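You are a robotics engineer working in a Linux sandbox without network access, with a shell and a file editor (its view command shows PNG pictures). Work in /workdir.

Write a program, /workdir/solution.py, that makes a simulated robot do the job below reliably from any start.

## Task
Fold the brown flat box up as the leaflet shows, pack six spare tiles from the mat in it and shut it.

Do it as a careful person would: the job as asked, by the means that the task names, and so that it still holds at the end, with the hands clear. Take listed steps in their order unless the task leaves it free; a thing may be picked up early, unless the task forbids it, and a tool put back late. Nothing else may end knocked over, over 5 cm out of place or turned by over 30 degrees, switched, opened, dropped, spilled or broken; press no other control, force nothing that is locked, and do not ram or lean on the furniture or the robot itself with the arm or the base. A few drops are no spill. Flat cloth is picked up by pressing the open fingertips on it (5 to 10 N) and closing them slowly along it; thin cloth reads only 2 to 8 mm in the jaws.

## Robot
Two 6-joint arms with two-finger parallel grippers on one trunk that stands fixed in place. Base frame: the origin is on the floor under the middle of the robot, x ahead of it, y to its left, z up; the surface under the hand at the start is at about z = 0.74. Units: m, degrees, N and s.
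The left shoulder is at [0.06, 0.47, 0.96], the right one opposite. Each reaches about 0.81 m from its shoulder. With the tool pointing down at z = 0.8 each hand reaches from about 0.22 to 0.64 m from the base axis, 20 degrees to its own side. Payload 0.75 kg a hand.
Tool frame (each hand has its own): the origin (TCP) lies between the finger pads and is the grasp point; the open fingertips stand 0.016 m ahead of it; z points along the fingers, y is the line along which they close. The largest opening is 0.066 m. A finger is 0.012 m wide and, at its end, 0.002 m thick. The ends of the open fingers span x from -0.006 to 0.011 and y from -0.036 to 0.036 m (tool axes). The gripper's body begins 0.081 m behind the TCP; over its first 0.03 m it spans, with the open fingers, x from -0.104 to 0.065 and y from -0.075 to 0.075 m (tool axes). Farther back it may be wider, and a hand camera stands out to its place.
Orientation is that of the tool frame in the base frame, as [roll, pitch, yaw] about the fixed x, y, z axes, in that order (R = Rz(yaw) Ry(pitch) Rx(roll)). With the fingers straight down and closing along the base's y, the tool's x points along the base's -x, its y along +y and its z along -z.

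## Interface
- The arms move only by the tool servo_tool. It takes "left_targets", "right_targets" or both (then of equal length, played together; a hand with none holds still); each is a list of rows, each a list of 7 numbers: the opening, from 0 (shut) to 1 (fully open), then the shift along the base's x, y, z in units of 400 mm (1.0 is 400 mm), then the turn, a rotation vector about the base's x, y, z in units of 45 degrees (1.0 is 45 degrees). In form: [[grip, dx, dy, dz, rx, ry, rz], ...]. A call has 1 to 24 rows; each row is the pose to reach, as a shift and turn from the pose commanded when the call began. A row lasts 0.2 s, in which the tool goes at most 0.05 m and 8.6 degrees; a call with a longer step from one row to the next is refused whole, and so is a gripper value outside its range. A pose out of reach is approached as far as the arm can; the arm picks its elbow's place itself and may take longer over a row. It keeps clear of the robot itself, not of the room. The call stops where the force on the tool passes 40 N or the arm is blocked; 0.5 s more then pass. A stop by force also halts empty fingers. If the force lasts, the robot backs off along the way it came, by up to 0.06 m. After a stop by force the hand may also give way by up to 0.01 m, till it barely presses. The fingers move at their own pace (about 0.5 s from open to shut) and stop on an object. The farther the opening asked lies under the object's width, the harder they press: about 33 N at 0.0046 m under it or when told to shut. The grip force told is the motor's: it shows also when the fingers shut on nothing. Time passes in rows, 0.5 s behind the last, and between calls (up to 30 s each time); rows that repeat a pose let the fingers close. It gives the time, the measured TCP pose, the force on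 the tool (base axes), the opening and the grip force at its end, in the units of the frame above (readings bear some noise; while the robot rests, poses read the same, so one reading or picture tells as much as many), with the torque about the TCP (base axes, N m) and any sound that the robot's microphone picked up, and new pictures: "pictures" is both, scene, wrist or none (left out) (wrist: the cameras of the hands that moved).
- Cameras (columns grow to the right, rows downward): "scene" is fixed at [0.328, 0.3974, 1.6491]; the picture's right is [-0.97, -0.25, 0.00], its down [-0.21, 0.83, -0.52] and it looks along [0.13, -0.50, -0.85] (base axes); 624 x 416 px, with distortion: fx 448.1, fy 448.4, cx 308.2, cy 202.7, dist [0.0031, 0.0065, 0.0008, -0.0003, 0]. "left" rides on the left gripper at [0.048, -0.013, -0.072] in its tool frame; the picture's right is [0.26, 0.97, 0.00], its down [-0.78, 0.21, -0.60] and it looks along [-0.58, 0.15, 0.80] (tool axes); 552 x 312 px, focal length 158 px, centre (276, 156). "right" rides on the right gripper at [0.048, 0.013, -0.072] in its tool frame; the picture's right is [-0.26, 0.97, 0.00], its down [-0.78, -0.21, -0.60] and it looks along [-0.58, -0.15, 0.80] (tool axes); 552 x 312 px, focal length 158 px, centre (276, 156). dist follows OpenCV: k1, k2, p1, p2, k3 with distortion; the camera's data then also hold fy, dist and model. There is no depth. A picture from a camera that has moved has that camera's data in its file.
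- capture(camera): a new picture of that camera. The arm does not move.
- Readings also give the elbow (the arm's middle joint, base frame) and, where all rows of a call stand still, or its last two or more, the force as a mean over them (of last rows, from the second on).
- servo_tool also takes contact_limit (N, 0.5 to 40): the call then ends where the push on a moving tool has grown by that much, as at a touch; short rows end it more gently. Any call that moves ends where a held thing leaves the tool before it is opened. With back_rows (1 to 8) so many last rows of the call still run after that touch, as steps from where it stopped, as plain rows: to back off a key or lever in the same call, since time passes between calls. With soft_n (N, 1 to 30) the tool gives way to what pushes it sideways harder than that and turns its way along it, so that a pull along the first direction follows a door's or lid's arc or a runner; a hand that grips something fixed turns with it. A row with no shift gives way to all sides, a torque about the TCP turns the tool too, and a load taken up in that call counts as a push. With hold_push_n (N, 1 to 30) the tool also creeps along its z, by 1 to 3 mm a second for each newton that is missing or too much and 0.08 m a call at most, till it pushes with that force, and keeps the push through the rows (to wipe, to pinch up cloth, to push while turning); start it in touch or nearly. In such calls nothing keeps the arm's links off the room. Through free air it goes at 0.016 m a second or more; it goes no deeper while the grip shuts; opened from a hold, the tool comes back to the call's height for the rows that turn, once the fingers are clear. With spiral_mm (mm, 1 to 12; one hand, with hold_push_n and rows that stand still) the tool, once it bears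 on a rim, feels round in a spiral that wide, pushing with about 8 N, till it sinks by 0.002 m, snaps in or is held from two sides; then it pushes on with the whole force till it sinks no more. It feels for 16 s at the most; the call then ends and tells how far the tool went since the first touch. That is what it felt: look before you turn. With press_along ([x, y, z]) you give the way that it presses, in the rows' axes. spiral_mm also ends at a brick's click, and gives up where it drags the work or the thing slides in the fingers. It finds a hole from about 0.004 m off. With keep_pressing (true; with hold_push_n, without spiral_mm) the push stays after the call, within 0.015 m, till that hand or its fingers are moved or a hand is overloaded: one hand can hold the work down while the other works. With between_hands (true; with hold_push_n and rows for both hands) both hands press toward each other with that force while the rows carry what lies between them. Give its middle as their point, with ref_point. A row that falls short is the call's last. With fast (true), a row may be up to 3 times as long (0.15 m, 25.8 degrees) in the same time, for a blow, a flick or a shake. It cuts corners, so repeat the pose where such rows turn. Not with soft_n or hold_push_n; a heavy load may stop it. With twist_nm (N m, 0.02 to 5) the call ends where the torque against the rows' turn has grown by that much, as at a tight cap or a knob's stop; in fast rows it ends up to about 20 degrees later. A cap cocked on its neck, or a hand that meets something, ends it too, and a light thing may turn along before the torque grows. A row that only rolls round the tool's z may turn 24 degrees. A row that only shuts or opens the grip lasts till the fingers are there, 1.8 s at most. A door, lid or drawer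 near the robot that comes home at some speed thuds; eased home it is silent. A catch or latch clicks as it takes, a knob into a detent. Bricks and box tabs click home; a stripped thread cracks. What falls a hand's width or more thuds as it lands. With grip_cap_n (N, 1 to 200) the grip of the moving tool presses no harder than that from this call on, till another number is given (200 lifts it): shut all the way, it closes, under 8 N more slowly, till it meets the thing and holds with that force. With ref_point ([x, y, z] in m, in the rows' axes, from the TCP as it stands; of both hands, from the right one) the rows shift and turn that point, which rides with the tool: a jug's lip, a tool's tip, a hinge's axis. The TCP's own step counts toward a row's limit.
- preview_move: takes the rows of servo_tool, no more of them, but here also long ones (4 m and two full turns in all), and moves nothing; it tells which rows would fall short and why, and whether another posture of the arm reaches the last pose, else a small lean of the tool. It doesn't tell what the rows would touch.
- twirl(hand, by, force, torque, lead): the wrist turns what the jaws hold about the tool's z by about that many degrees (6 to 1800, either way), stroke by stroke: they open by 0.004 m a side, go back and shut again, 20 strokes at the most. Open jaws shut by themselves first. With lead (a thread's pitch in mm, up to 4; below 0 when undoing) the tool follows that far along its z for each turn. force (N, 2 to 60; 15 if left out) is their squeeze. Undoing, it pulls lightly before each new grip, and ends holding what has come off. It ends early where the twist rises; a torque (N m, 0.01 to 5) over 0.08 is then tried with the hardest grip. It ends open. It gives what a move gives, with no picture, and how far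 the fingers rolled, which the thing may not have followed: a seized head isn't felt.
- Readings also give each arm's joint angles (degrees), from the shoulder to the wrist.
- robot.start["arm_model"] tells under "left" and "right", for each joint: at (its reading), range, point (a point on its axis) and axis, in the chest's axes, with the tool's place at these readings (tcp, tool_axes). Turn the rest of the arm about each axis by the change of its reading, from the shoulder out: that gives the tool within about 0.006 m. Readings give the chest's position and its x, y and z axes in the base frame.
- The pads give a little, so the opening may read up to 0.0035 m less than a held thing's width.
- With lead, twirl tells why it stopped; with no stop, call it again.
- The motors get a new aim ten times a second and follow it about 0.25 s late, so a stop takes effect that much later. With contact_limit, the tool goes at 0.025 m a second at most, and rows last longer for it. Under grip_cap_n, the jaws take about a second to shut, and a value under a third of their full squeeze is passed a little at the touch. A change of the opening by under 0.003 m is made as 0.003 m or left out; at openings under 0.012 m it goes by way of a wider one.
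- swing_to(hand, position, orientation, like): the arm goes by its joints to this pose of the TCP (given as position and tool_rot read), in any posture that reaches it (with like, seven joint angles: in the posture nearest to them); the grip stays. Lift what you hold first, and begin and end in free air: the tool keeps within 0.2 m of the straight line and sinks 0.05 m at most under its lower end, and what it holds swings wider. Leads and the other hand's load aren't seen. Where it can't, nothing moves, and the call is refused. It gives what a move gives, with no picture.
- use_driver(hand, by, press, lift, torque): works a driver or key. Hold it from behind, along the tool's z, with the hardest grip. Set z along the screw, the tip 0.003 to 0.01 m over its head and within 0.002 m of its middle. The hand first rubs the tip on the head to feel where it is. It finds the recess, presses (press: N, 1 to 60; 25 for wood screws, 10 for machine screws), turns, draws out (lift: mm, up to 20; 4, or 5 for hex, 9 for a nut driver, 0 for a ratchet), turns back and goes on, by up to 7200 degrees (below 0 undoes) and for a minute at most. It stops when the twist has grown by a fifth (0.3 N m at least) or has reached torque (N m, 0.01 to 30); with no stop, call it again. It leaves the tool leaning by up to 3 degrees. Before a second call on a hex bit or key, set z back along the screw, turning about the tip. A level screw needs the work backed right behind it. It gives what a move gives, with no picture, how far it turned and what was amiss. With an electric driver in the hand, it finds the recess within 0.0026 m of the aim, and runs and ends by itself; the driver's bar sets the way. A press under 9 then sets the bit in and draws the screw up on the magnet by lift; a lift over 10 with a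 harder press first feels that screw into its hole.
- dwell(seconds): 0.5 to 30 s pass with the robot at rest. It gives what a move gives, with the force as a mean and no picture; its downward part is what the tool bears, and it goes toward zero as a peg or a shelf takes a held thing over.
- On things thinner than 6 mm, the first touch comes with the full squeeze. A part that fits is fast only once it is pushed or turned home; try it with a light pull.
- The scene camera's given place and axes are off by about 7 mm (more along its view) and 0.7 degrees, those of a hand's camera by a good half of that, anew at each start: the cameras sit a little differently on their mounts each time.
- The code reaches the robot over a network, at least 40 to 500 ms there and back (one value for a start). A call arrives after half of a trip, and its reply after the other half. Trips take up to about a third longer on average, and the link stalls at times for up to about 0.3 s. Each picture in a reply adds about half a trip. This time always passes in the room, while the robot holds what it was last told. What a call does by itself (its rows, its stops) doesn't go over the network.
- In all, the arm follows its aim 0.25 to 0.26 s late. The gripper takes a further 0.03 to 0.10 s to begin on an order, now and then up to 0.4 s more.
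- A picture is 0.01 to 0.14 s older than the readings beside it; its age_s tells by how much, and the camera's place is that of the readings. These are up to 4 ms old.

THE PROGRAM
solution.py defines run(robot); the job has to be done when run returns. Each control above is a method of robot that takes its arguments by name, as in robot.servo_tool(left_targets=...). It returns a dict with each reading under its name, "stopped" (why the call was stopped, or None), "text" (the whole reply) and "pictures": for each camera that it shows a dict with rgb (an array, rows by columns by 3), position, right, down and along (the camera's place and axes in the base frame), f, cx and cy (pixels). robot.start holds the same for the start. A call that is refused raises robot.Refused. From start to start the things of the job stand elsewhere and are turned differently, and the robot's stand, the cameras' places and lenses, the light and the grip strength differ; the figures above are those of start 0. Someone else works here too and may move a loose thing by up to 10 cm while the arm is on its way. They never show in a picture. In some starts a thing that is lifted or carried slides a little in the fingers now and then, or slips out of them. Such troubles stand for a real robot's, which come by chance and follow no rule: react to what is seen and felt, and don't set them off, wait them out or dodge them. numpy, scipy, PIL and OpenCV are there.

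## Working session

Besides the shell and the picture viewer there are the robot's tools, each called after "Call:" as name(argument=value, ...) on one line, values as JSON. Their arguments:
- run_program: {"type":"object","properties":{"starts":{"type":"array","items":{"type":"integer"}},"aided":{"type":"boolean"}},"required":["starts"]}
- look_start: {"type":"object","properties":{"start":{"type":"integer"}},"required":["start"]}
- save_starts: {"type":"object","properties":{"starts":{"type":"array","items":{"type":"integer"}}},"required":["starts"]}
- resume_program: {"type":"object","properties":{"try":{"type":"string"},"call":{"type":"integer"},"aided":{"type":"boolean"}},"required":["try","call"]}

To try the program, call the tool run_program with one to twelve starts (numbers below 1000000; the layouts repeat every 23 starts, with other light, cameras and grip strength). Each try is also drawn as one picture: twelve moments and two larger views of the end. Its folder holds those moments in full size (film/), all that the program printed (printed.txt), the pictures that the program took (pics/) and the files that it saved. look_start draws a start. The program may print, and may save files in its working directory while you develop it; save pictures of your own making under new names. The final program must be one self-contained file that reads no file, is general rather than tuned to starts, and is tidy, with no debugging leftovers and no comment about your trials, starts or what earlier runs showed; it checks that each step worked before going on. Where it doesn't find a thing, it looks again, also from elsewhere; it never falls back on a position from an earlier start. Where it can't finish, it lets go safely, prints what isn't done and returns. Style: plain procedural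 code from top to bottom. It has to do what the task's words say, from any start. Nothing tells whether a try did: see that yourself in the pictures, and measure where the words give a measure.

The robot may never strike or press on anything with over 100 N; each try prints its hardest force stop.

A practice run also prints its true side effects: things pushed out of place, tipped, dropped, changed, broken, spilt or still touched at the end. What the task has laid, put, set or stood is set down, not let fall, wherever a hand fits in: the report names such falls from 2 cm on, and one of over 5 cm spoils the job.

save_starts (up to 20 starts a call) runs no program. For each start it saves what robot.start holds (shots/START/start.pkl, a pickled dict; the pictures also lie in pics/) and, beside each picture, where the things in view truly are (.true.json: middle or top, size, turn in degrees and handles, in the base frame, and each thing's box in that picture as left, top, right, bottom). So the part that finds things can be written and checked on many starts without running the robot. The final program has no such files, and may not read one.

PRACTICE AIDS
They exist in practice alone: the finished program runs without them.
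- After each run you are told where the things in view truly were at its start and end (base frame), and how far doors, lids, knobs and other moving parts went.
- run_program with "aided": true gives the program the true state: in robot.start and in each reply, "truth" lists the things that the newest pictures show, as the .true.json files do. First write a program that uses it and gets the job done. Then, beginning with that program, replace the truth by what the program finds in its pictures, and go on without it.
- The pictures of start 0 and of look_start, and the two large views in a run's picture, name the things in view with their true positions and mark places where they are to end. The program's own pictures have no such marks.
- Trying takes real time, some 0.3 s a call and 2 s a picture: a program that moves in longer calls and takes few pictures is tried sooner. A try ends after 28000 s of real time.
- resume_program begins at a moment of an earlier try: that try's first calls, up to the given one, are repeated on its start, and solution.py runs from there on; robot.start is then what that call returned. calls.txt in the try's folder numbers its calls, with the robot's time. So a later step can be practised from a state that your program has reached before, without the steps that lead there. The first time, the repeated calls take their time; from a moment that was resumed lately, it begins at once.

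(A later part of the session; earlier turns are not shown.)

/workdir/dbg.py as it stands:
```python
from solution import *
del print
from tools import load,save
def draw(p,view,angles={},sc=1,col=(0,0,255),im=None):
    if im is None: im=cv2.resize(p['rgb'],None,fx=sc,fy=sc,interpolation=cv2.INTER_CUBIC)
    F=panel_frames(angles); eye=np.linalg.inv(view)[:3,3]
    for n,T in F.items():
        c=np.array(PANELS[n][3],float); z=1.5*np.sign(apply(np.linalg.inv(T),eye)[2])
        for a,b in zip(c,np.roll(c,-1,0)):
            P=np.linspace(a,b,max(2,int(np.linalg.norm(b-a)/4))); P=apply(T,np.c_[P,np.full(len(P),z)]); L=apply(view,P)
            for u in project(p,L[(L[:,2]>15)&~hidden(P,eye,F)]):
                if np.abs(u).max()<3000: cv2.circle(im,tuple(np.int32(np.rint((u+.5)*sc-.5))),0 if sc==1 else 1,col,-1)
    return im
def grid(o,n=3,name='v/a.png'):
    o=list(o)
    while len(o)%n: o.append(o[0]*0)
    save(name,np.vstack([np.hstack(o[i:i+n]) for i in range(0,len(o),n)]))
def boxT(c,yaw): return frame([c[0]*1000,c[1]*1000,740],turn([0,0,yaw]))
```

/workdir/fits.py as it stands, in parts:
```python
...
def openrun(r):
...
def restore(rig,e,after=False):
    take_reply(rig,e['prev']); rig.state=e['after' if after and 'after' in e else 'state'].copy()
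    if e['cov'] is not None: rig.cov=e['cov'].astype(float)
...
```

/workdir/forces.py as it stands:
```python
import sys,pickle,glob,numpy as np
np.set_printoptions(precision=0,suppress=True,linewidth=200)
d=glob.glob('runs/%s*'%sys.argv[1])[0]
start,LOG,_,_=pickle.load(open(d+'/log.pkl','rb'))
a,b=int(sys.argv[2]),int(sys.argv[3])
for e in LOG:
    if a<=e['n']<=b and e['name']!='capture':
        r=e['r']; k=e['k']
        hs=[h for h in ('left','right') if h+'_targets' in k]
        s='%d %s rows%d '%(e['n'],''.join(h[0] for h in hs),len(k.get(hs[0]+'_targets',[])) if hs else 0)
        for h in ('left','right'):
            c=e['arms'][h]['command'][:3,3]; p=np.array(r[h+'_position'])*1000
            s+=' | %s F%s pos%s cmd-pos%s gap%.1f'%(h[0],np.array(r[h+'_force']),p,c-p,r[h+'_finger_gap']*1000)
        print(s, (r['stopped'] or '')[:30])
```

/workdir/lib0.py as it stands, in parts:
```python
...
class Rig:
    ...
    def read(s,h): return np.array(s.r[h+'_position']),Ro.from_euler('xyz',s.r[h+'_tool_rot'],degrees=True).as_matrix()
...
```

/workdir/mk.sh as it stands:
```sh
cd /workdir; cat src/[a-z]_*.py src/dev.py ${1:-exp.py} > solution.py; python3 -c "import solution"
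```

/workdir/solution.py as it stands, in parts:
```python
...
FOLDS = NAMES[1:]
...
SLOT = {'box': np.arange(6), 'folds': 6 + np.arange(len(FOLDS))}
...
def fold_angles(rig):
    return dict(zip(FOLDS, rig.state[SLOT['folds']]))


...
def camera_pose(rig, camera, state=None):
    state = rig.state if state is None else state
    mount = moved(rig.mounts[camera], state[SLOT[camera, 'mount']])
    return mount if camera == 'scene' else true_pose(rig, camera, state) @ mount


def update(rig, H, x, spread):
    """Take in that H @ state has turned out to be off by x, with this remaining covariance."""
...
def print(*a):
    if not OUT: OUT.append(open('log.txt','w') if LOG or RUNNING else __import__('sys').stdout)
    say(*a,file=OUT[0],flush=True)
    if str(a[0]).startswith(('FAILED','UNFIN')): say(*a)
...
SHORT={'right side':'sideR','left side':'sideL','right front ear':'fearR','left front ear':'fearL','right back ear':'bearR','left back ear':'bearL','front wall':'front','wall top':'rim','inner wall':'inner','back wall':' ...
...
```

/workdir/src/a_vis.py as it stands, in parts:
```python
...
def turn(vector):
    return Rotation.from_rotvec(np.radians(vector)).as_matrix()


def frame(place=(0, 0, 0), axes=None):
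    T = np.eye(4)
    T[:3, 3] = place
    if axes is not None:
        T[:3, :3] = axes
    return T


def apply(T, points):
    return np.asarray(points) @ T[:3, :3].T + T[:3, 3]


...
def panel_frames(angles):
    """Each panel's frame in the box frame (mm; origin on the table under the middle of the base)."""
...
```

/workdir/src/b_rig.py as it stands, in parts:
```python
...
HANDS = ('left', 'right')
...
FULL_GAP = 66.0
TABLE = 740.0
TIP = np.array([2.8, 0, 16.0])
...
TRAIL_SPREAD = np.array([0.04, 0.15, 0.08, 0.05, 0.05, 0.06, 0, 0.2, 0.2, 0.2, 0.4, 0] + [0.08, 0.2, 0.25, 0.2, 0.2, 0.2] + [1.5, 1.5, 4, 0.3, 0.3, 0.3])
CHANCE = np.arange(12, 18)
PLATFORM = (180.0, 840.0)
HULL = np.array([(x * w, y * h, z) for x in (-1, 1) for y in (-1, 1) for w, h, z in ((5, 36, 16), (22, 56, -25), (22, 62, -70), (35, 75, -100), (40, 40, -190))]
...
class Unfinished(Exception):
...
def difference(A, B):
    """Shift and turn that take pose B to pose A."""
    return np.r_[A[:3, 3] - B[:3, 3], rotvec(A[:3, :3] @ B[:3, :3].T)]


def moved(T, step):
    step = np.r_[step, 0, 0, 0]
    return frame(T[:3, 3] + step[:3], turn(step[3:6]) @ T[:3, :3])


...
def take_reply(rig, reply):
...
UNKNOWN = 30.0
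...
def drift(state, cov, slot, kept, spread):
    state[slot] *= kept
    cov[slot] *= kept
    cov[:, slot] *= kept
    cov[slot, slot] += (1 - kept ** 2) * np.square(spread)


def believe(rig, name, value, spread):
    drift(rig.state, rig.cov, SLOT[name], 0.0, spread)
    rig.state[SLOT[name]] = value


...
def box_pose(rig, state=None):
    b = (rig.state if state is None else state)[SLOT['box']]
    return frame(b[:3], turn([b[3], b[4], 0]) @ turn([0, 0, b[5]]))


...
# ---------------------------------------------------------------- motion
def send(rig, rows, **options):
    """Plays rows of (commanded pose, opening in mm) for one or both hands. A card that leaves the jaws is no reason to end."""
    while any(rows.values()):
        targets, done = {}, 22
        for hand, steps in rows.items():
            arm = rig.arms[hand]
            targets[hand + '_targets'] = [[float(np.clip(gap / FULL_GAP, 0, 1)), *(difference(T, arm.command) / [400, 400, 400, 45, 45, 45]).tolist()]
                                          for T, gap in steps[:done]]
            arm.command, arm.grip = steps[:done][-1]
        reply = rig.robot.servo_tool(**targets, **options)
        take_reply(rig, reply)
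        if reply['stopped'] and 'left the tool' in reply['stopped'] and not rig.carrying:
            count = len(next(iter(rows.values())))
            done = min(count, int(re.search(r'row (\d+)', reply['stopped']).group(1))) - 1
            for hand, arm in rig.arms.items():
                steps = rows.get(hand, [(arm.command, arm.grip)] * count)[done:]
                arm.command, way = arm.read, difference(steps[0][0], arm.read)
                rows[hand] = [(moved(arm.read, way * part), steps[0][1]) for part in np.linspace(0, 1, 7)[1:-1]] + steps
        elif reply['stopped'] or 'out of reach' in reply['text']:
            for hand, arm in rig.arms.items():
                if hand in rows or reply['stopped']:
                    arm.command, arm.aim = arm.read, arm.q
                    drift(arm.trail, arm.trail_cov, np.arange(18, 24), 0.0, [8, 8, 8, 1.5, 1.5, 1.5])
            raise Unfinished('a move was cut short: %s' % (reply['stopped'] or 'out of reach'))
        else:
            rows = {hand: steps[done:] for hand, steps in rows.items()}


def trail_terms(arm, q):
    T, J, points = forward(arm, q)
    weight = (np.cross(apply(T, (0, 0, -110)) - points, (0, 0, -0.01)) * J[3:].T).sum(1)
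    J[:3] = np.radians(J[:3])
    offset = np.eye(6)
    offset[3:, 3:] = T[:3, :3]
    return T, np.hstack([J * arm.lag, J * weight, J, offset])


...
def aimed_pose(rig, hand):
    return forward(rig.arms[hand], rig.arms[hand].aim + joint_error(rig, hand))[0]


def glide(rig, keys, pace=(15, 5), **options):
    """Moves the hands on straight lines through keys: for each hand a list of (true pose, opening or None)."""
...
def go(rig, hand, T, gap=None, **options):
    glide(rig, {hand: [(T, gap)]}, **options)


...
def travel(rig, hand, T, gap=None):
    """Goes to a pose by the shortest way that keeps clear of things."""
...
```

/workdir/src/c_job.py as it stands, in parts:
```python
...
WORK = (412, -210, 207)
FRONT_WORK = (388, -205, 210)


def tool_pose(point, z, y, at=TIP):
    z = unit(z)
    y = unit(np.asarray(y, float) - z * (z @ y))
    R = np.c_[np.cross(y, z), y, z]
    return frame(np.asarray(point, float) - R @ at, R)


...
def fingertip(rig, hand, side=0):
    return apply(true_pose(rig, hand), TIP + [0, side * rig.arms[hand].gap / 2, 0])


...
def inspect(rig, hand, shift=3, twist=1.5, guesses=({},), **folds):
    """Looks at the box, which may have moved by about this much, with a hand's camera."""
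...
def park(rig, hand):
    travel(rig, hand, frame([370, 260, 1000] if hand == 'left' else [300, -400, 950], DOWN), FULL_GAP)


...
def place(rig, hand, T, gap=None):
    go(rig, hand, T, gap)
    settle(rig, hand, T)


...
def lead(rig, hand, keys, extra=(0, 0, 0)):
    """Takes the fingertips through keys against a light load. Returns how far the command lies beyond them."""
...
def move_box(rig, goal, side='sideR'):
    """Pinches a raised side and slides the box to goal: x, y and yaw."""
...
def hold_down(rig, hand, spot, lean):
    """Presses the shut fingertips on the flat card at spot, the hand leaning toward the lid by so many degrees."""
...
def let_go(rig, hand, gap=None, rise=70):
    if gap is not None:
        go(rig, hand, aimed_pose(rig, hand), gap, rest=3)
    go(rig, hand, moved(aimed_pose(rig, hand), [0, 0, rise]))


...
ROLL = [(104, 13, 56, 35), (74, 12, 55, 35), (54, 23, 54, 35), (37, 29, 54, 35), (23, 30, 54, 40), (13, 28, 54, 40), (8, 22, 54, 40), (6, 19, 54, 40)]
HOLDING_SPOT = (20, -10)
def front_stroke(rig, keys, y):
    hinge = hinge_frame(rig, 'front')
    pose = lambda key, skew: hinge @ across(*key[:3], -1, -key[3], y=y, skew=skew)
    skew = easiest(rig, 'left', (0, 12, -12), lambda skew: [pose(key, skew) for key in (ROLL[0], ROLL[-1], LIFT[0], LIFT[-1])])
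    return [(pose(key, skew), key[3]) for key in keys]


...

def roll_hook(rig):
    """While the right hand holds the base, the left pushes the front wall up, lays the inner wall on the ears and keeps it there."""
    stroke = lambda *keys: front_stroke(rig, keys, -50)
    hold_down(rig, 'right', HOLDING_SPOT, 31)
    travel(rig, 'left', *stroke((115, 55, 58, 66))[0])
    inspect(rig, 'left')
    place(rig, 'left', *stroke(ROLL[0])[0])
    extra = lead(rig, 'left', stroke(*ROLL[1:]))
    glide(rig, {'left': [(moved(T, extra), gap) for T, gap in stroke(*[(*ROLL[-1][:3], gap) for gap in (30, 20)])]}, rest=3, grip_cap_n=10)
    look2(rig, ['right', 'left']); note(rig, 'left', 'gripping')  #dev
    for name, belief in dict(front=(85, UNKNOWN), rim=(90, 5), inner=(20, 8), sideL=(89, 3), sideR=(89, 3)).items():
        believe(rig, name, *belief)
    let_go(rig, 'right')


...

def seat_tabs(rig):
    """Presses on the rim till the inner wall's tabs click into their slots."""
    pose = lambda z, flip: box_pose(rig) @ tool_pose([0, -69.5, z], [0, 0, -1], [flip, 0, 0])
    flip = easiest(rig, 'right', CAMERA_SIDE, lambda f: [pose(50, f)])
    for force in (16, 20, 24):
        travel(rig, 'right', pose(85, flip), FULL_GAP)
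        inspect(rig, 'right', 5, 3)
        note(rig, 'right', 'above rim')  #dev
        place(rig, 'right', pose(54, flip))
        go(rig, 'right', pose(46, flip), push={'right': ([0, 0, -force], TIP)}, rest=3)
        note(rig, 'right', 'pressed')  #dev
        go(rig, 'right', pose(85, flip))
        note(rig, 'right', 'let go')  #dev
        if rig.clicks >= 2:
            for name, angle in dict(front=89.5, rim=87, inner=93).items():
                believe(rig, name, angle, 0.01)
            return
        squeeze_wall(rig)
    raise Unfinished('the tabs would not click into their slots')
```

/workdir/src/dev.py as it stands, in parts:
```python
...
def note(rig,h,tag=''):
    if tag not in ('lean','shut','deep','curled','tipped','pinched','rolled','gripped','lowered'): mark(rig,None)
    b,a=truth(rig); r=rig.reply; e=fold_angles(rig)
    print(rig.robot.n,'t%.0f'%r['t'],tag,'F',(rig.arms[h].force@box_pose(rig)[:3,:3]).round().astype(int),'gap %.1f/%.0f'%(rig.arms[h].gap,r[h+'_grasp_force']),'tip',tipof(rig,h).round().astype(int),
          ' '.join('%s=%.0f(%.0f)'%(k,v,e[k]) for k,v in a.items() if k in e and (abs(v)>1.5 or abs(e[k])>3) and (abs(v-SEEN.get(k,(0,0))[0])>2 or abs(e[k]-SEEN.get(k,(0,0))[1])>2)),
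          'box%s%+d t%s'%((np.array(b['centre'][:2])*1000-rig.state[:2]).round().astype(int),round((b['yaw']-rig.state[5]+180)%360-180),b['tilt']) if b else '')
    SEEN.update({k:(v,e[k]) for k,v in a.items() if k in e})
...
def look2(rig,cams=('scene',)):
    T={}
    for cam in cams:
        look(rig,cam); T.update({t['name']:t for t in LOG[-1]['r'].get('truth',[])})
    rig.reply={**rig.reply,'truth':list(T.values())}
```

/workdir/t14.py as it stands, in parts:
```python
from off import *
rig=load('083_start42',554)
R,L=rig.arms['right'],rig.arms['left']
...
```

```bash
cd /workdir && python3 - <<'E'
import re
p='src/b_rig.py'; s=open(p).read()
a=s.index('def send(rig, rows'); b=s.index('def trail_terms')
s=s[:a]+'''def start_afresh(rig, hand):
    """A stop makes the measured pose the commanded one, which changes the fixed offset. Returns the change."""
    arm = rig.arms[hand]
    change = OFFSET_AFTER_STOP[hand] - arm.trail[OFFSET]
    drift(arm.trail, arm.trail_cov, OFFSET, 0.0, [3, 3, 6, 1, 1, 1])
    arm.trail[OFFSET], arm.command = OFFSET_AFTER_STOP[hand], arm.read
    return np.r_[change[:3], arm.read[:3, :3] @ change[3:]]


def send(rig, rows, **options):
    """Plays rows of (commanded pose, opening in mm) for one or both hands. A card that leaves the jaws is no reason to end."""
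    while any(rows.values()):
        targets, done = {}, 22
        for hand, steps in rows.items():
            arm = rig.arms[hand]
            targets[hand + '_targets'] = [[float(np.clip(gap / FULL_GAP, 0, 1)), *(difference(T, arm.command) / [400, 400, 400, 45, 45, 45]).tolist()]
                                          for T, gap in steps[:done]]
            arm.command, arm.grip = steps[:done][-1]
        reply = rig.robot.servo_tool(**targets, **options)
        take_reply(rig, reply)
        if reply['stopped'] and 'left the tool' in reply['stopped'] and not rig.carrying:
            count = len(next(iter(rows.values())))
            done = min(count, int(re.search(r'row (\\d+)', reply['stopped']).group(1))) - 1
            for hand, arm in rig.arms.items():
                steps = rows.get(hand, [(arm.command, arm.grip)] * count)[done:]
                change = start_afresh(rig, hand)
                steps = [(moved(T, change), gap) for T, gap in steps]
                way = difference(steps[0][0], arm.read)
                rows[hand] = [(moved(arm.read, way * part), steps[0][1]) for part in np.linspace(0, 1, 7)[1:-1]] + steps
        elif reply['stopped'] or 'out of reach' in reply['text']:
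            for hand in (HANDS if reply['stopped'] else rows):
                start_afresh(rig, hand)
                rig.arms[hand].aim = rig.arms[hand].q
            raise Unfinished('a move was cut short: %s' % (reply['stopped'] or 'out of reach'))
        else:
            rows = {hand: steps[done:] for hand, steps in rows.items()}


'''+s[b:]
s=s.replace("CHANCE = np.arange(12, 18)\n","CHANCE, OFFSET = np.arange(12, 18), np.arange(18, 24)\nOFFSET_AFTER_STOP = {'left': [-1.5, 2.5, -14, -1.3, 0.2, 0], 'right': [-3, -2.5, -7, -0.8, 0.1, 0]}\n")
open(p,'w').write(s)

p='src/c_job.py'; s=open(p).read()
a=s.index('def roll_hook(rig)'); b=s.index('def seat_tabs')
s=s[:a]+'''def assume(rig, shape):
    for name, belief in shape.items():
        believe(rig, name, *belief)


def roll_hook(rig, short):
    """While the right hand holds the base, the left pushes the front wall up, lays the inner wall on the ears and keeps it there."""
    stroke = lambda *keys: front_stroke(rig, [(max(x, ROLL[-1][0] + short), *rest) for x, *rest in keys], -50)
    hold_down(rig, 'right', HOLDING_SPOT, 31)
    travel(rig, 'left', *stroke((115, 55, 58, 66))[0])
    inspect(rig, 'left')
    place(rig, 'left', *stroke(ROLL[0])[0])
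    extra = lead(rig, 'left', stroke(*ROLL[1:]))
    glide(rig, {'left': [(moved(T, extra), gap) for T, gap in stroke(*[(*ROLL[-1][:3], gap) for gap in (30, 20)])]}, rest=3, grip_cap_n=10)
    look2(rig, ['right', 'left']); note(rig, 'left', 'gripping')  #dev
    assume(rig, dict(sideL=(90, 2), sideR=(90, 2)))
    let_go(rig, 'right')


def squeeze_wall(rig):
    """The right hand comes down astride the front wall and squeezes the inner wall to it. Returns whether that lies close."""
    arm = rig.arms['right']
    pose = lambda y, z, gap, lean=0: (box_pose(rig) @ tool_pose([55, y, z], turn([lean, 8, 0]) @ [0, 0, -1], [0, 1, 0], TIP - [0, gap / 2, 0]), gap)
    travel(rig, 'right', *pose(-98, 75, FULL_GAP))
    inspect(rig, 'right', 4, 2)
    place(rig, 'right', *pose(-103, 56, 62))
    down = {'right': ([0, 0, -2], TIP)}
    for y, z, gap in ((-103, 38, 62), (-96, 28, 53), (-85, 17, 38), (-83, 4, 35)):
        go(rig, 'right', *pose(y, z, gap), pace=(6, 4), push=down, grip_cap_n=200)
        look2(rig, ['right']); note(rig, 'right', 'down')  #dev
        astride = fingertip(rig, 'right')[2] < TABLE + z + 10
        if not astride or arm.force[2] > 22:
            break
    astride = astride and z < 10
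    if astride:
        glide(rig, {'right': [pose(-78, 4, gap) for gap in (28, 22, 16, 8, 0)]}, push=down, rest=3)
    look2(rig, ['right']); note(rig, 'right', 'squeezed')  #dev
    go(rig, 'left', aimed_pose(rig, 'left'), 50, rest=2)
    go(rig, 'left', aimed_pose(rig, 'left') @ frame([0, 0, -70]))
    for _ in range(6):
        if astride and arm.gap > 11:
            glide(rig, {'right': [pose(-78, 4, 0, lean) for lean in (-8, -8, -8, 12, 12, 12, 0)]}, push=down, rest=2)
            look2(rig, ['right']); note(rig, 'right', 'rocked')  #dev
    close = astride and 5 < arm.gap <= 11
    let_go(rig, 'right', min(FULL_GAP, arm.gap + 24))
    park(rig, 'left')
    return close


UNROLLED = dict(front=(50, UNKNOWN), rim=(58, 8), inner=(20, 8), sideL=(80, 3), sideR=(80, 3))
ROLLED = dict(front=(89, 1), rim=(80, 4), inner=(100, 4), fearL=(90, 0.01), fearR=(90, 0.01), sideL=(89, 0.01), sideR=(89, 0.01))


def fold_front(rig):
    for short in (0, 4, 1, 6, -2):
        assume(rig, UNROLLED)
        move_box(rig, ROLL_WORK)
        roll_hook(rig, short)
        rolled = squeeze_wall(rig)
        assume(rig, ROLLED if rolled else UNROLLED)
        inspect(rig, 'right', 8, 4)
        if rolled:
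            return
    raise Unfinished('the inner wall would not roll over')


'''+s[b:]
s=s.replace("FRONT_WORK = (388, -205, 210)\n","FRONT_WORK = (388, -205, 210)\nROLL_WORK = (384, -202, 203)\n")
s=s.replace("""            for name, angle in dict(front=89.5, rim=87, inner=93).items():
                believe(rig, name, angle, 0.01)
            return
""","""            return assume(rig, dict(front=(89.5, 0.01), rim=(87, 0.01), inner=(93, 0.01)))
""")
open(p,'w').write(s)
E
grep -n "def best_of" -A12 src/b_rig.py | head -20; sh mk.sh
```

```text
278:def best_of(rig, guesses, pictures):
279-    """Tries each guess, a dict of what to believe, on the pictures and keeps the one that explains most.
280-    Returns all that suit, as (merit, state, covariance)."""
281-    before, trials = (rig.state, rig.cov), []
282-    for guess in guesses:
283-        rig.state, rig.cov = before[0].copy(), before[1].copy()
284-        for name, belief in guess.items():
285-            believe(rig, name, *belief)
286-        merit = sum(see_box(rig, camera, picture) or 0 for camera, picture in pictures.items())
287-        if merit:
288-            trials.append((merit, rig.state, rig.cov))
289-        DEBUG.append((merit, rig.state, rig.fit))  #dev
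290-    _, rig.state, rig.cov = max(trials, key=lambda trial: trial[0], default=(0, *before))
```

Call:
resume_program(try="080_start42", call=509, aided=true)

```text
start 42: the program ran to its end; ended at 1105 s after 223 calls; force stops 1, the hardest at 50 N; side effects: none; picture: runs/084_start42/film.png
truly, at the start (base frame, m): brown flat box middle [0.405, -0.041, 0.741], turned -161.0 degrees; spare tile middle [0.488, 0.224, 0.757], turned 106.0 degrees; brown flat box inside top [0.406, -0.043, 0.743], turned -161.0 degrees; spare tile middle [0.322, 0.188, 0.757], turned 99.0 degrees; spare tile middle [0.405, 0.206, 0.757], turned 104.0 degrees; spare tile middle [0.304, 0.27, 0.757], turned 97.0 degrees; spare tile middle [0.387, 0.288, 0.757], turned 109.0 degrees; spare tile middle [0.47, 0.306, 0.757], turned 96.0 degrees; brown flat box front wall middle [0.374, 0.049, 0.741], turned to -0.0 degrees (shut 90.0, open 0.0); brown flat box wall top middle [0.366, 0.073, 0.741], turned to -0.0 degrees (shut 90.0, open 0.0); brown flat box right side middle [0.289, -0.081, 0.741], turned to 0.0 degrees (shut 90.0, open 0.0); brown flat box right front ear middle [0.257, 0.011, 0.741], turned to -0.0 degrees (shut 90.0, open 0.0); brown flat box inner wall middle [0.358, 0.096, 0.741], turned to 0.0 degrees (shut 90.0, open 0.0); brown flat box back wall middle [0.436, -0.132, 0.741], turned to -0.0 degrees (shut 90.0, open 0.0); brown flat box right back ear middle [0.32, -0.171, 0.741], turned to 0.0 degrees (shut 90.0, open 0.0); brown flat box left side middle [0.522, -0.002, 0.741], turned to 0.0 degrees (shut 90.0, open 0.0)
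truly, at the end (base frame, m): brown flat box middle [0.382, -0.199, 0.742], turned -159.0 degrees; spare tile middle [0.488, 0.224, 0.757], turned 106.0 degrees; brown flat box inside top [0.382, -0.201, 0.743], turned -159.0 degrees; spare tile middle [0.405, 0.206, 0.757], turned 104.0 degrees; spare tile middle [0.304, 0.27, 0.757], turned 97.0 degrees; spare tile middle [0.387, 0.288, 0.757], turned 109.0 degrees; spare tile middle [0.47, 0.306, 0.757], turned 96.0 degrees; brown flat box right lid wing middle [0.344, -0.417, 0.742], turned to 0.0 degrees (shut 90.0, open 0.0); brown flat box right back ear middle [0.335, -0.293, 0.763], turned to 89.8 degrees (shut 90.0, open 0.0); brown flat box right side middle [0.287, -0.236, 0.763], turned to 89.1 degrees (shut 90.0, open 0.0); brown flat box lid middle [0.449, -0.373, 0.741], turned to 0.0 degrees (shut 90.0, open 0.0); mat middle [0.396, 0.247, 0.744], turned 102.0 degrees; brown flat box back wall middle [0.416, -0.289, 0.741], turned to -0.0 degrees (shut 90.0, open 0.0); brown flat box lid flap middle [0.479, -0.454, 0.742], turned to 0.2 degrees (shut 90.0, open 0.0); brown flat box left back ear middle [0.481, -0.241, 0.763], turned to 81.6 degrees (shut 90.0, open 0.0); brown flat box wall top middle [0.356, -0.133, 0.785], turned to 90.4 degrees (shut 90.0, open 0.0)
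truly, parts that move: brown flat box front wall turns from 90 (shut) to 0 (open) degrees: -0 at the start, -0 to 92.8 on the way, 89.3 at the end; brown flat box wall top turns from 90 (shut) to 0 (open) degrees: -0 at the start, -0 to 98.4 on the way, 90.4 at the end; brown flat box right side turns from 90 (shut) to 0 (open) degrees: 0 at the start, 0 to 92.1 on the way, 89.1 at the end; brown flat box right front ear turns from 90 (shut) to 0 (open) degrees: -0 at the start, -0 to 121.4 on the way, 89.4 at the end; brown flat box inner wall turns from 90 (shut) to 0 (open) degrees: 0 at the start, 0 to 103.7 on the way, 88.7 at the end; brown flat box back wall turns from 90 (shut) to 0 (open) degrees: -0 at the start, -0.9 to 0.3 on the way, -0 at the end; brown flat box right back ear turns from 90 (shut) to 0 (open) degrees: 0 at the start, 0 to 89.9 on the way, 89.8 at the end; brown flat box left side turns from 90 (shut) to 0 (open) degrees: 0 at the start, 0 to 91.9 on the way, 89.1 at the end
```

```bash
cd /workdir && grep -v "miss {" runs/084_start42/log.txt | cut -c1-230
```

```text
MARK 509 STEP 7 rolling the front wall over t814
520 t831 moved F [ 1  1 -4] gap 61.7/0 tip [103  -3  70] sideR=78(85) fearR=81(83) bearR=90(83) front=21(50) inner=1(20) rim=59(58) fearL=82(83) box[ 2 -3]+0 t0
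536 t850 lean F [ 1 -7  3] gap 34.7/0 tip [ -50 -136   25] rim=63(58) sideL=78(85) box[-4 -2]+0 t0
538 t852 lean F [ 1 -9  3] gap 34.4/0 tip [ -49 -115   35] rim=82(58) front=45(50) box[-4 -2]+0 t0
540 t854 lean F [ 1 -9  4] gap 34.7/0 tip [-50 -97  42] rim=88(58) front=57(50) box[-4 -2]+0 t0
542 t855 lean F [ 1 -9  2] gap 39.9/0 tip [-50 -81  46] fearL=91(83) front=63(50) fearR=92(83) box[-4 -2]+0 t0
544 t856 lean F [  1 -13   4] gap 41.4/3 tip [-51 -71  44] fearL=104(83) rim=86(58) front=73(50) fearR=104(83) box[-4 -2]+0 t0
548 t859 lean F [-1  3  3] gap 42.0/3 tip [-51 -64  38] fearL=118(83) rim=83(58) front=87(50) fearR=119(83) sideR=84(84) sideL=84(85) box[-4 -2]+0 t0
552 t863 lean F [-1 -5 12] gap 39.9/20 tip [-51 -64  32] rim=92(58) sideR=92(84) sideL=92(85) box[-4 -2]+0 t0
555 t864 gripping F [-2  5  7] gap 32.8/9 tip [-50 -69  34] fearL=111(83) rim=96(58) front=82(50) fearR=114(83) bearL=82(81) box[-4 -2]+0 t0
   NOFIT 560 (37, 0.4618660075088979)
   NOFIT 561 (37, 0.47924421826459573)
MISHAP 561 the box was lost from sight
   FIX 574 sideR 78 87
   FIX 575 sideR 78 87
584 t916 moved F [ 0  1 -3] gap 61.5/0 tip [106   1  69] sideR=78(83) fearR=82(83) inner=2(20) front=48(50) rim=60(58) fearL=83(83) box[ 2 -2]+0 t0
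601 t937 lean F [ 1 -6  0] gap 35.5/0 tip [ -50 -133   24]  box[-2  1]+0 t0
603 t938 lean F [ 0 -7  3] gap 35.1/0 tip [ -50 -114   35] front=63(50) box[-2  1]+0 t0
605 t940 lean F [ 1 -8  2] gap 35.1/0 tip [-50 -97  42] fearL=87(83) front=79(50) fearR=88(83) box[-2  1]+0 t0
608 t943 lean F [ 1 -1  5] gap 40.9/0 tip [-49 -80  46] fearL=100(83) rim=64(58) front=87(50) fearR=101(83) box[-2  1]+0 t0
611 t945 lean F [-2  4  7] gap 42.0/2 tip [-51 -71  39] fearL=109(83) rim=80(58) inner=4(20) fearR=110(83) sideR=85(83) sideL=85(81) box[-2  1]+0 t0
613 t946 lean F [ 0 -8  5] gap 40.9/1 tip [-51 -65  38] fearL=112(83) front=92(50) fearR=113(83) box[-2  1]+0 t0
617 t950 lean F [ 0 -7 15] gap 41.6/8 tip [-52 -63  34] rim=82(58) inner=8(20) sideR=89(83) sideL=89(81) box[-2  1]+0 t0
620 t952 gripping F [-1  3  7] gap 34.4/10 tip [-52 -68  33] fearL=108(83) rim=92(58) front=88(50) fearR=106(83) sideR=92(83) sideL=92(81) box[-2  1]+0 t0
   NOFIT 625 (40, 0.49011875399911986)
629 t964 down F [ 7  1 15] gap 62.6/1 tip [ 55 -72  41] fearL=105(83) sideR=92(96) sideL=92(90) box[ 5 -4]-1 t0
  call 630 stopped in row 2 (right hand): the force on the tool passed its limit at 50 N (the readings are from after the stop); the commanded pose is now the measured one
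MISHAP 630 a move was cut short: stopped in row 2 (right hand): the force on the tool passed its limit at 50 N (the readings are from after the stop); the commanded pose is now the measured one
   FIX 642 sideR 78 95
   FIX 643 sideR 78 95
652 t1006 moved F [ 1  1 -3] gap 62.2/0 tip [102  -1  68] sideR=78(84) fearR=82(83) inner=2(20) rim=60(58) front=51(50) box[ 1 -2]+0 t0
670 t1028 lean F [ 1 -5  1] gap 34.9/0 tip [ -52 -135   23] sideL=78(86) box[-3 -1]+1 t0
672 t1030 lean F [ 1 -6  2] gap 34.7/0 tip [ -52 -113   35] front=62(50) box[-3 -1]+1 t0
674 t1031 lean F [ 2 -8  2] gap 34.7/0 tip [-52 -97  42] front=78(50) fearR=87(83) box[-3 -1]+1 t0
678 t1035 lean F [-2  3  0] gap 40.5/0 tip [-51 -79  44] rim=67(58) front=86(50) fearR=102(83) box[-3 -1]+1 t0
680 t1036 lean F [ 0 -9  5] gap 40.5/0 tip [-50 -72  43] front=93(50) fearR=110(83) box[-3 -1]+1 t0
684 t1040 lean F [-3  0 11] gap 42.0/3 tip [-51 -63  38] rim=74(58) inner=9(20) fearR=113(83) sideR=85(84) sideL=85(86) box[-2 -1]+1 t0
686 t1041 lean F [-2  1  8] gap 41.6/2 tip [-51 -65  31] rim=92(58) front=89(50) fearR=109(83) sideR=92(84) sideL=92(86) box[-2 -1]+1 t0
689 t1042 gripping F [-2  4  8] gap 31.5/10 tip [-49 -70  34] rim=95(58) front=84(50) fearR=101(83) box[-2 -1]+1 t0
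697 t1054 down F [2 1 5] gap 61.5/0 tip [ 56 -71  36] inner=22(20) sideR=92(94) sideL=91(90) box[ 5 -4]+0 t0
699 t1056 down F [ 0 -1  4] gap 52.7/1 tip [ 54 -68  27] inner=40(20) box[ 4 -4]-1 t0
  call 700 stopped in row 2 (left hand): the held thing left the tool; the commanded pose is now the measured one
702 t1059 down F [-1  0  3] gap 38.6/1 tip [ 56 -62  15] rim=98(58) inner=46(20) box[ 1 -5]-3 t3
704 t1061 down F [2 2 9] gap 36.1/2 tip [ 57 -62   5] inner=54(20) box[ 0 -5]-3 t3
706 t1063 squeezed F [ 9 14 16] gap 25.2/17 tip [ 56 -66   3] inner=62(20) box[-1 -3]-5 t0
710 t1071 rocked F [-5 -4 11] gap 15.1/20 tip [ 57 -77   3] rim=73(58) inner=99(20) sideR=88(94) sideL=88(90) box[-3  6]-2 t0
712 t1075 rocked F [-4 -4 12] gap 8.6/21 tip [ 57 -78   3] rim=77(58) inner=104(20) box[-2  4]-1 t0
MARK 718 STEP 8 seating the tabs t1083
722 t1088 above rim F [ 1 -1 -3] gap 65.5/0 tip [  0 -70  86] rim=80(79) inner=98(101) front=89(89) sideR=88(89) box[2 0]-1 t0
  call 725 heard: click, click
725 t1092 pressed F [-3  0 31] gap 65.3/0 tip [ -1 -70  47] rim=90(79) inner=89(101) box[2 0]-1 t0
726 t1094 let go F [ 1  0 -3] gap 65.5/0 tip [ -1 -70  80]  box[2 0]-1 t0
MARK 726 t1094
MARK 732 end
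```

```bash
cd /workdir && cat fits.py; python3 forces.py 084_start42 620 631; python3 fits.py 084_start42 629 697 620 689
```

```text
import sys,glob,pickle,types
from dbg import *
def openrun(r):
    run=r if '/' in str(r) else sorted(glob.glob('runs/%s*'%r if '_' in str(r) else 'runs/%03d_*'%int(r)))[-1] if r!='l' else sorted(glob.glob('runs/*'))[-1]
    if '/' in str(r): run=r
    st,L,s,c=pickle.load(open(run+'/log.pkl','rb'))
    if 'arm_model' not in st or 'pictures' not in st or len(st['pictures'])<3:
        rig=pickle.load(open(sorted(glob.glob(run+'/mark*.pkl'))[0],'rb'))
    else: rig=set_up(types.SimpleNamespace(start=st))
    r=st
    for e in L:
        if 'left_position' in e['r']: r=e['r']
        e['prev']=r
    return rig,L
def restore(rig,e,after=False):
    take_reply(rig,e['prev']); rig.state=e['after' if after and 'after' in e else 'state'].copy()
    if e['cov'] is not None: rig.cov=e['cov'].astype(float)
if __name__=='__main__':
    rig,L=openrun(sys.argv[1]); want=[int(a) for a in sys.argv[2:]]; o=[]
    caps=[e for e in L if e['r'].get('pictures')]
    if not want: print([(e['n'],list(e['r']['pictures'])[0][0],e.get('fit') and '%d/%.2f'%e['fit']) for e in caps])
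    for e in caps:
        if e['n'] in want:
            restore(rig,e,True)
            for cam,p in e['r']['pictures'].items():
                sc=1.5 if len(want)<=4 else 1
                im=draw(p,np.linalg.inv(camera_pose(rig,cam))@box_pose(rig),fold_angles(rig),sc)
                im=cv2.resize(im,(int(552*sc),int(312*sc)),interpolation=cv2.INTER_AREA); cv2.putText(im,'%d %s'%(e['n'],e.get('fit') and '%d/%.2f'%e['fit']),(3,18),0,.6,(0,0,255),2); o.append(im)
    if o: grid(o,2 if len(want)<=4 else 3)
621 r rows5  | l F[ 2. -2.  6.] pos[ 415. -106.  786.] cmd-pos[-1. -3.  5.] gap34.2 | r F[-1. -1. -3.] pos[ 378. -204.  837.] cmd-pos[7. 5. 6.] gap0.0 
622 r rows22  | l F[ 2. -2.  6.] pos[ 415. -106.  787.] cmd-pos[-1. -4.  5.] gap33.4 | r F[0. 1. 2.] pos[ 311. -166.  833.] cmd-pos[  1.  -2. -15.] gap65.9 
623 r rows1  | l F[ 2. -2.  7.] pos[ 415. -106.  787.] cmd-pos[-1. -4.  5.] gap33.2 | r F[1. 1. 3.] pos[ 311. -166.  832.] cmd-pos[  1.  -2. -14.] gap65.9 
624 r rows1  | l F[ 2. -1.  6.] pos[ 414. -106.  787.] cmd-pos[-1. -4.  4.] gap33.2 | r F[1. 2. 2.] pos[ 312. -166.  832.] cmd-pos[  1.  -2. -14.] gap65.9 
627 r rows2  | l F[ 1. -0.  5.] pos[ 414. -106.  787.] cmd-pos[-1. -4.  4.] gap33.0 | r F[1. 0. 1.] pos[ 303. -158.  813.] cmd-pos[ -1.   1. -13.] gap61.9 
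628 r rows4  | l F[1. 2. 5.] pos[ 414. -106.  787.] cmd-pos[-1. -4.  4.] gap32.1 | r F[-6. -4. 15.] pos[ 304. -158.  798.] cmd-pos[ -0.  -2. -18.] gap62.6 
630 r rows2  | l F[-2.  2.  3.] pos[ 416. -105.  788.] cmd-pos[-2. -5.  4.] gap29.6 | r F[-1. -1.  7.] pos[ 306. -160.  798.] cmd-pos[ -1.  -2. -28.] gap53.1 stopped in row 2 (right hand):
631 r rows4  | l F[-1.  2.  3.] pos[ 416. -106.  790.] cmd-pos[-0.  1. -2.] gap26.5 | r F[-2.  1. 10.] pos[ 307. -160.  797.] cmd-pos[-2. -4. -6.] gap65.9 
```

View /workdir/v/a.png

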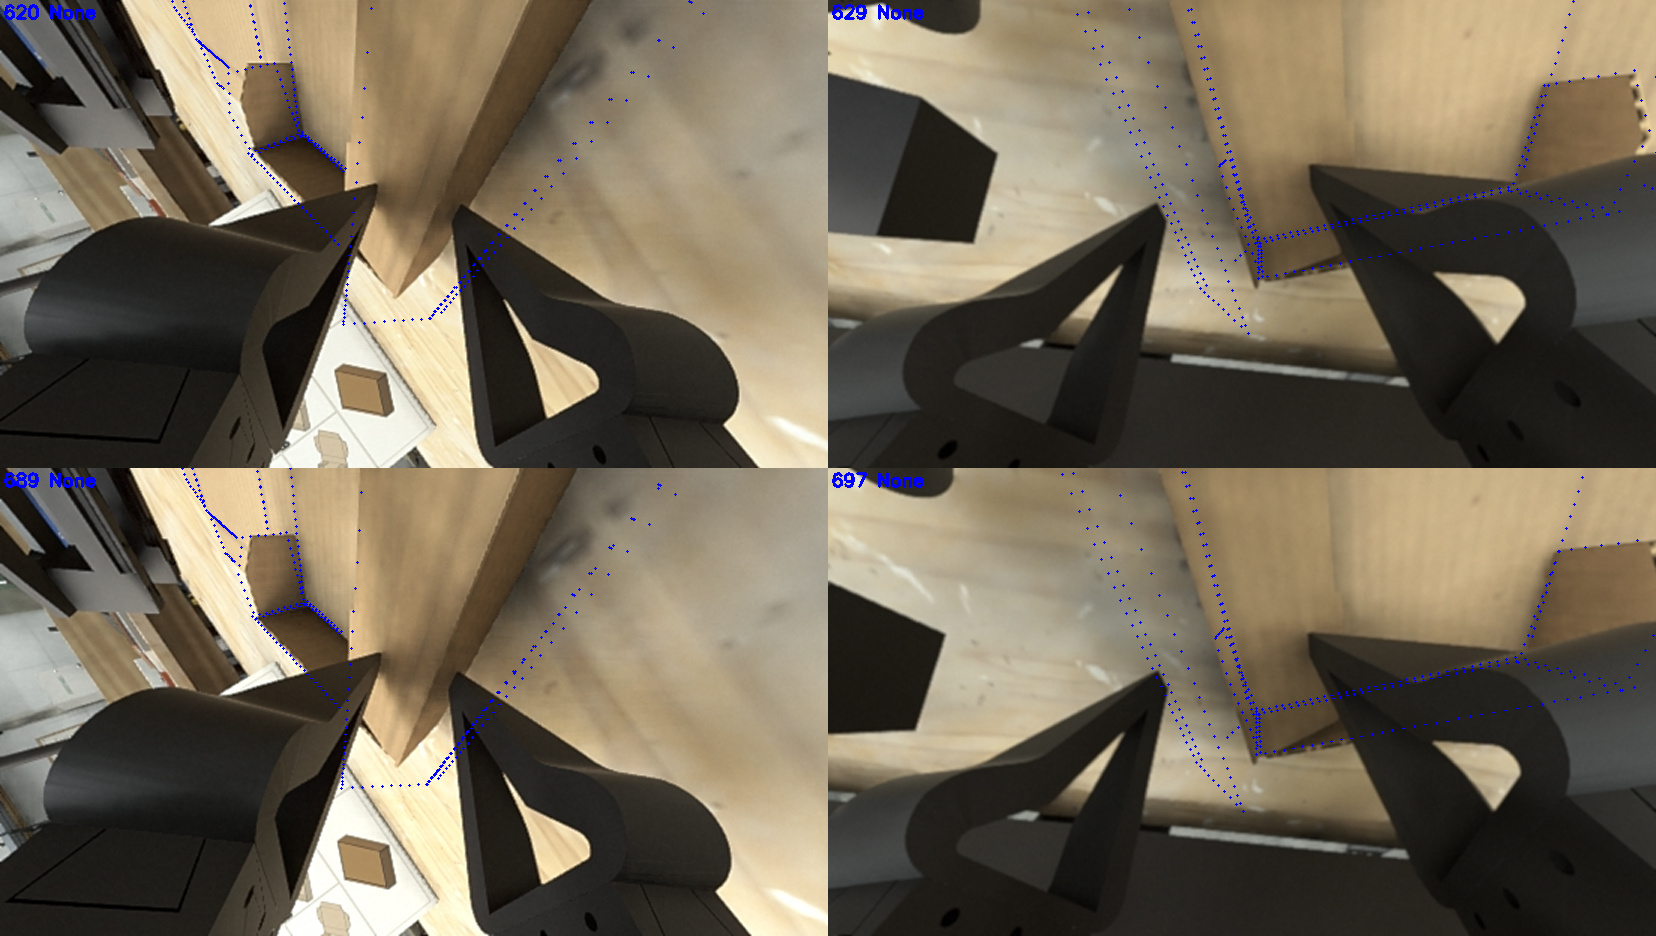

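```bash
cd /workdir && cat > t15.py <<'E'
from fits import *
import solution as S
from solution import *
def yend(a): return apply(panel_frames({**{k:0 for k in FOLDS},**a})['inner'],[0,-165,0])[1:]
o=[]
for run,ns in (('083_start42',(546,626,629,692,695,761)),('084_start42',(560,561,625,626,692,693,694)),('080_start42',range(560,760))):
    rig,L=openrun(run); T={}
    for e in L:
        T.update({SHORT.get(t['name'].replace('brown flat box','').strip()):t['now'] for t in e['r'].get('truth',[]) if 'now' in t})
        if e['n'] in ns and 'right' in e['r'].get('pictures',{}) and 'after' in e and T.get('front',0)>58:
            restore(rig,e); rig.robot=None
            for k,v in dict(sideL=(90,1.5),sideR=(90,1.5),fearL=(100,30),fearR=(100,30)).items(): believe(rig,k,*v)
            tr=S._best_of(rig,[dict(front=(f,4),rim=(85,3),inner=(101-f,3)) for f in (62,70,78,86)],e['r']['pictures'])
            a=fold_angles(rig)
            print(run,e['n'],[(round(m,1),round(s[SLOT['front']])) for m,s,_ in tr],'est',[round(a[k]) for k in ('front','rim','inner','sideR')],yend(a),'true',[round(T[k]) for k in ('front','rim','inner')],yend({k:T[k] for k in ('front','rim','inner')}),rig.fit)
            p=e['r']['pictures']['right']; o.append(draw(p,np.linalg.inv(camera_pose(rig,'right'))@box_pose(rig),fold_angles(rig),1))
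grid(o[:9],3)
E
python3 t15.py; grep -n "PANELS\b" -A16 src/a_vis.py | head -50
```

```text
083_start42 546 [(13.4, 74), (21.8, 84), (21.5, 85), (20.9, 86)] est [84, 80, 26, 95] [-31.6  38.5] true [82, 95, 10] [-32.7  39.7] (55, 0.6791255055069759)
083_start42 761 [(21.6, 76), (21.1, 77), (21.1, 77), (19.1, 79)] est [76, 75, 33, 95] [-37.5  43.4] true [77, 67, 42] [-37.2  43. ] (54, 0.654053020450574)
084_start42 560 [(21.1, 84), (21.0, 84), (21.2, 85)] est [85, 85, 15, 95] [-30.   41.3] true [81, 96, 8] [-33.1  40.8] (52, 0.7080923578545846)
084_start42 561 [(21.1, 84), (21.3, 85), (20.7, 86)] est [85, 83, 21, 95] [-30.9  40.3] true [81, 96, 8] [-33.1  40.8] (52, 0.6986771351951713)
084_start42 625 [(19.2, 88), (19.7, 89), (20.0, 90)] est [90, 84, 15, 95] [-26.8  39.2] true [87, 93, 8] [-28.7  38.1] (52, 0.6851465405661729)
084_start42 626 [(19.6, 88), (19.9, 89), (20.3, 90)] est [90, 84, 14, 95] [-26.7  39.5] true [87, 93, 8] [-28.7  38.2] (52, 0.6903984235495663)
084_start42 693 [(20.4, 85), (20.7, 86), (20.4, 88)] est [86, 83, 21, 95] [-29.8  38.1] true [84, 95, 13] [-31.3  36. ] (52, 0.6932030562373449)
080_start42 611 [(22.0, 85), (22.2, 86), (22.1, 87), (22.7, 87)] est [87, 86, 16, 94] [-28.8  38.2] true [83, 95, 11] [-31.8  37.7] (54, 0.7195799848694718)
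31:PANELS = {
32-    'base': (None, None, None, mirrored([(101.5, -74), (101.5, 74)])),
33-    'front': ('base', (0, -74), (-1, 0), mirrored([(101.5, -117.2), (101.5, -74)])),
34-    'rim': ('front', (0, -117.2), (-1, 0), mirrored([(97.5, -124), (97.5, -117.2)])),
35-    'inner': ('rim', (0, -124), (-1, 0), mirrored([(95.5, -165), (97.5, -124)])),
36-    'back': ('base', (0, 74), (1, 0), mirrored([(101.5, 74), (101.5, 117.3)])),
37-    'lid': ('back', (0, 117.3), (1, 0), mirrored([(96.9, 117.3), (96.9, 255.3)])),
38-    'tuck': ('lid', (0, 255.3), (1, 0), mirrored([(93, 255.3), (81, 289.5)])),
39-}
40-for _s, _n in ((1, 'R'), (-1, 'L')):
41-    for _k, _p, _at, _ax, _o in (
42-            ('side', 'base', (101.5, 0), (0, -_s), [(101.5, -70.7), (145, -70.7), (145, 70.7), (101.5, 70.7)]),
43-            ('fear', 'side' + _n, (124, -70.7), (-1, 0), [(104.7, -125), (133, -125), (142, -107), (142, -70.7), (104.7, -70.7)]),
44-            ('bear', 'side' + _n, (124, 70.7), (1, 0), [(105, 70.7), (143.5, 70.7), (143.5, 101), (133, 120.5), (105, 120.5)]),
45-            ('wing', 'lid', (96.9, 186), (0, -_s), [(96.9, 123), (105, 126.5), (115, 137), (124.5, 152), (130, 163), (130, 235), (96.9, 249)])):
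46:        PANELS[_k + _n] = (_p, (_s * _at[0], _at[1]), _ax, [(_s * x, y) for x, y in _o][::_s])
47:NAMES = list(PANELS)
48-
49-
50-def panel_frames(angles):
51-    """Each panel's frame in the box frame (mm; origin on the table under the middle of the base)."""
52-    out = {}
53:    for name, (parent, at, axis, _) in PANELS.items():
54-        if parent is None:
55-            out[name] = frame((0, 0, THICK / 2))
56-        else:
57-            R = turn(np.array([*axis, 0.0]) * angles.get(name, 0.0))
58-            out[name] = out[parent] @ frame(np.array([*at, 0]) - R @ [*at, 0], R)
59-    return out
60-
61-
62-def on_hinge(name, point):
63:    parent, at, axis, outline = PANELS[name]
64-    if parent is None:
65-        return False
66-    along = np.array(outline) @ axis
67-    off = (np.array(outline) - at) @ (axis[1], -axis[0])
68-    span = along[np.abs(off) < 0.1]
69-    return abs((point - at) @ (axis[1], -axis[0])) < 0.1 and span.min() <= point @ axis <= span.max()
70-
71-
72-def build_pieces(length=14.0):
73-    rows = []
74:    for index, (name, (parent, at, axis, outline)) in enumerate(PANELS.items()):
75-        corners = np.array(outline, float)
76-        for a, b in zip(corners, np.roll(corners, -1, 0)):
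77-            size = np.linalg.norm(b - a)
78-            count = int(round(size / length))
79-            for k in range(count):
80-                middle = a + (b - a) * (k + 0.5) / count
```

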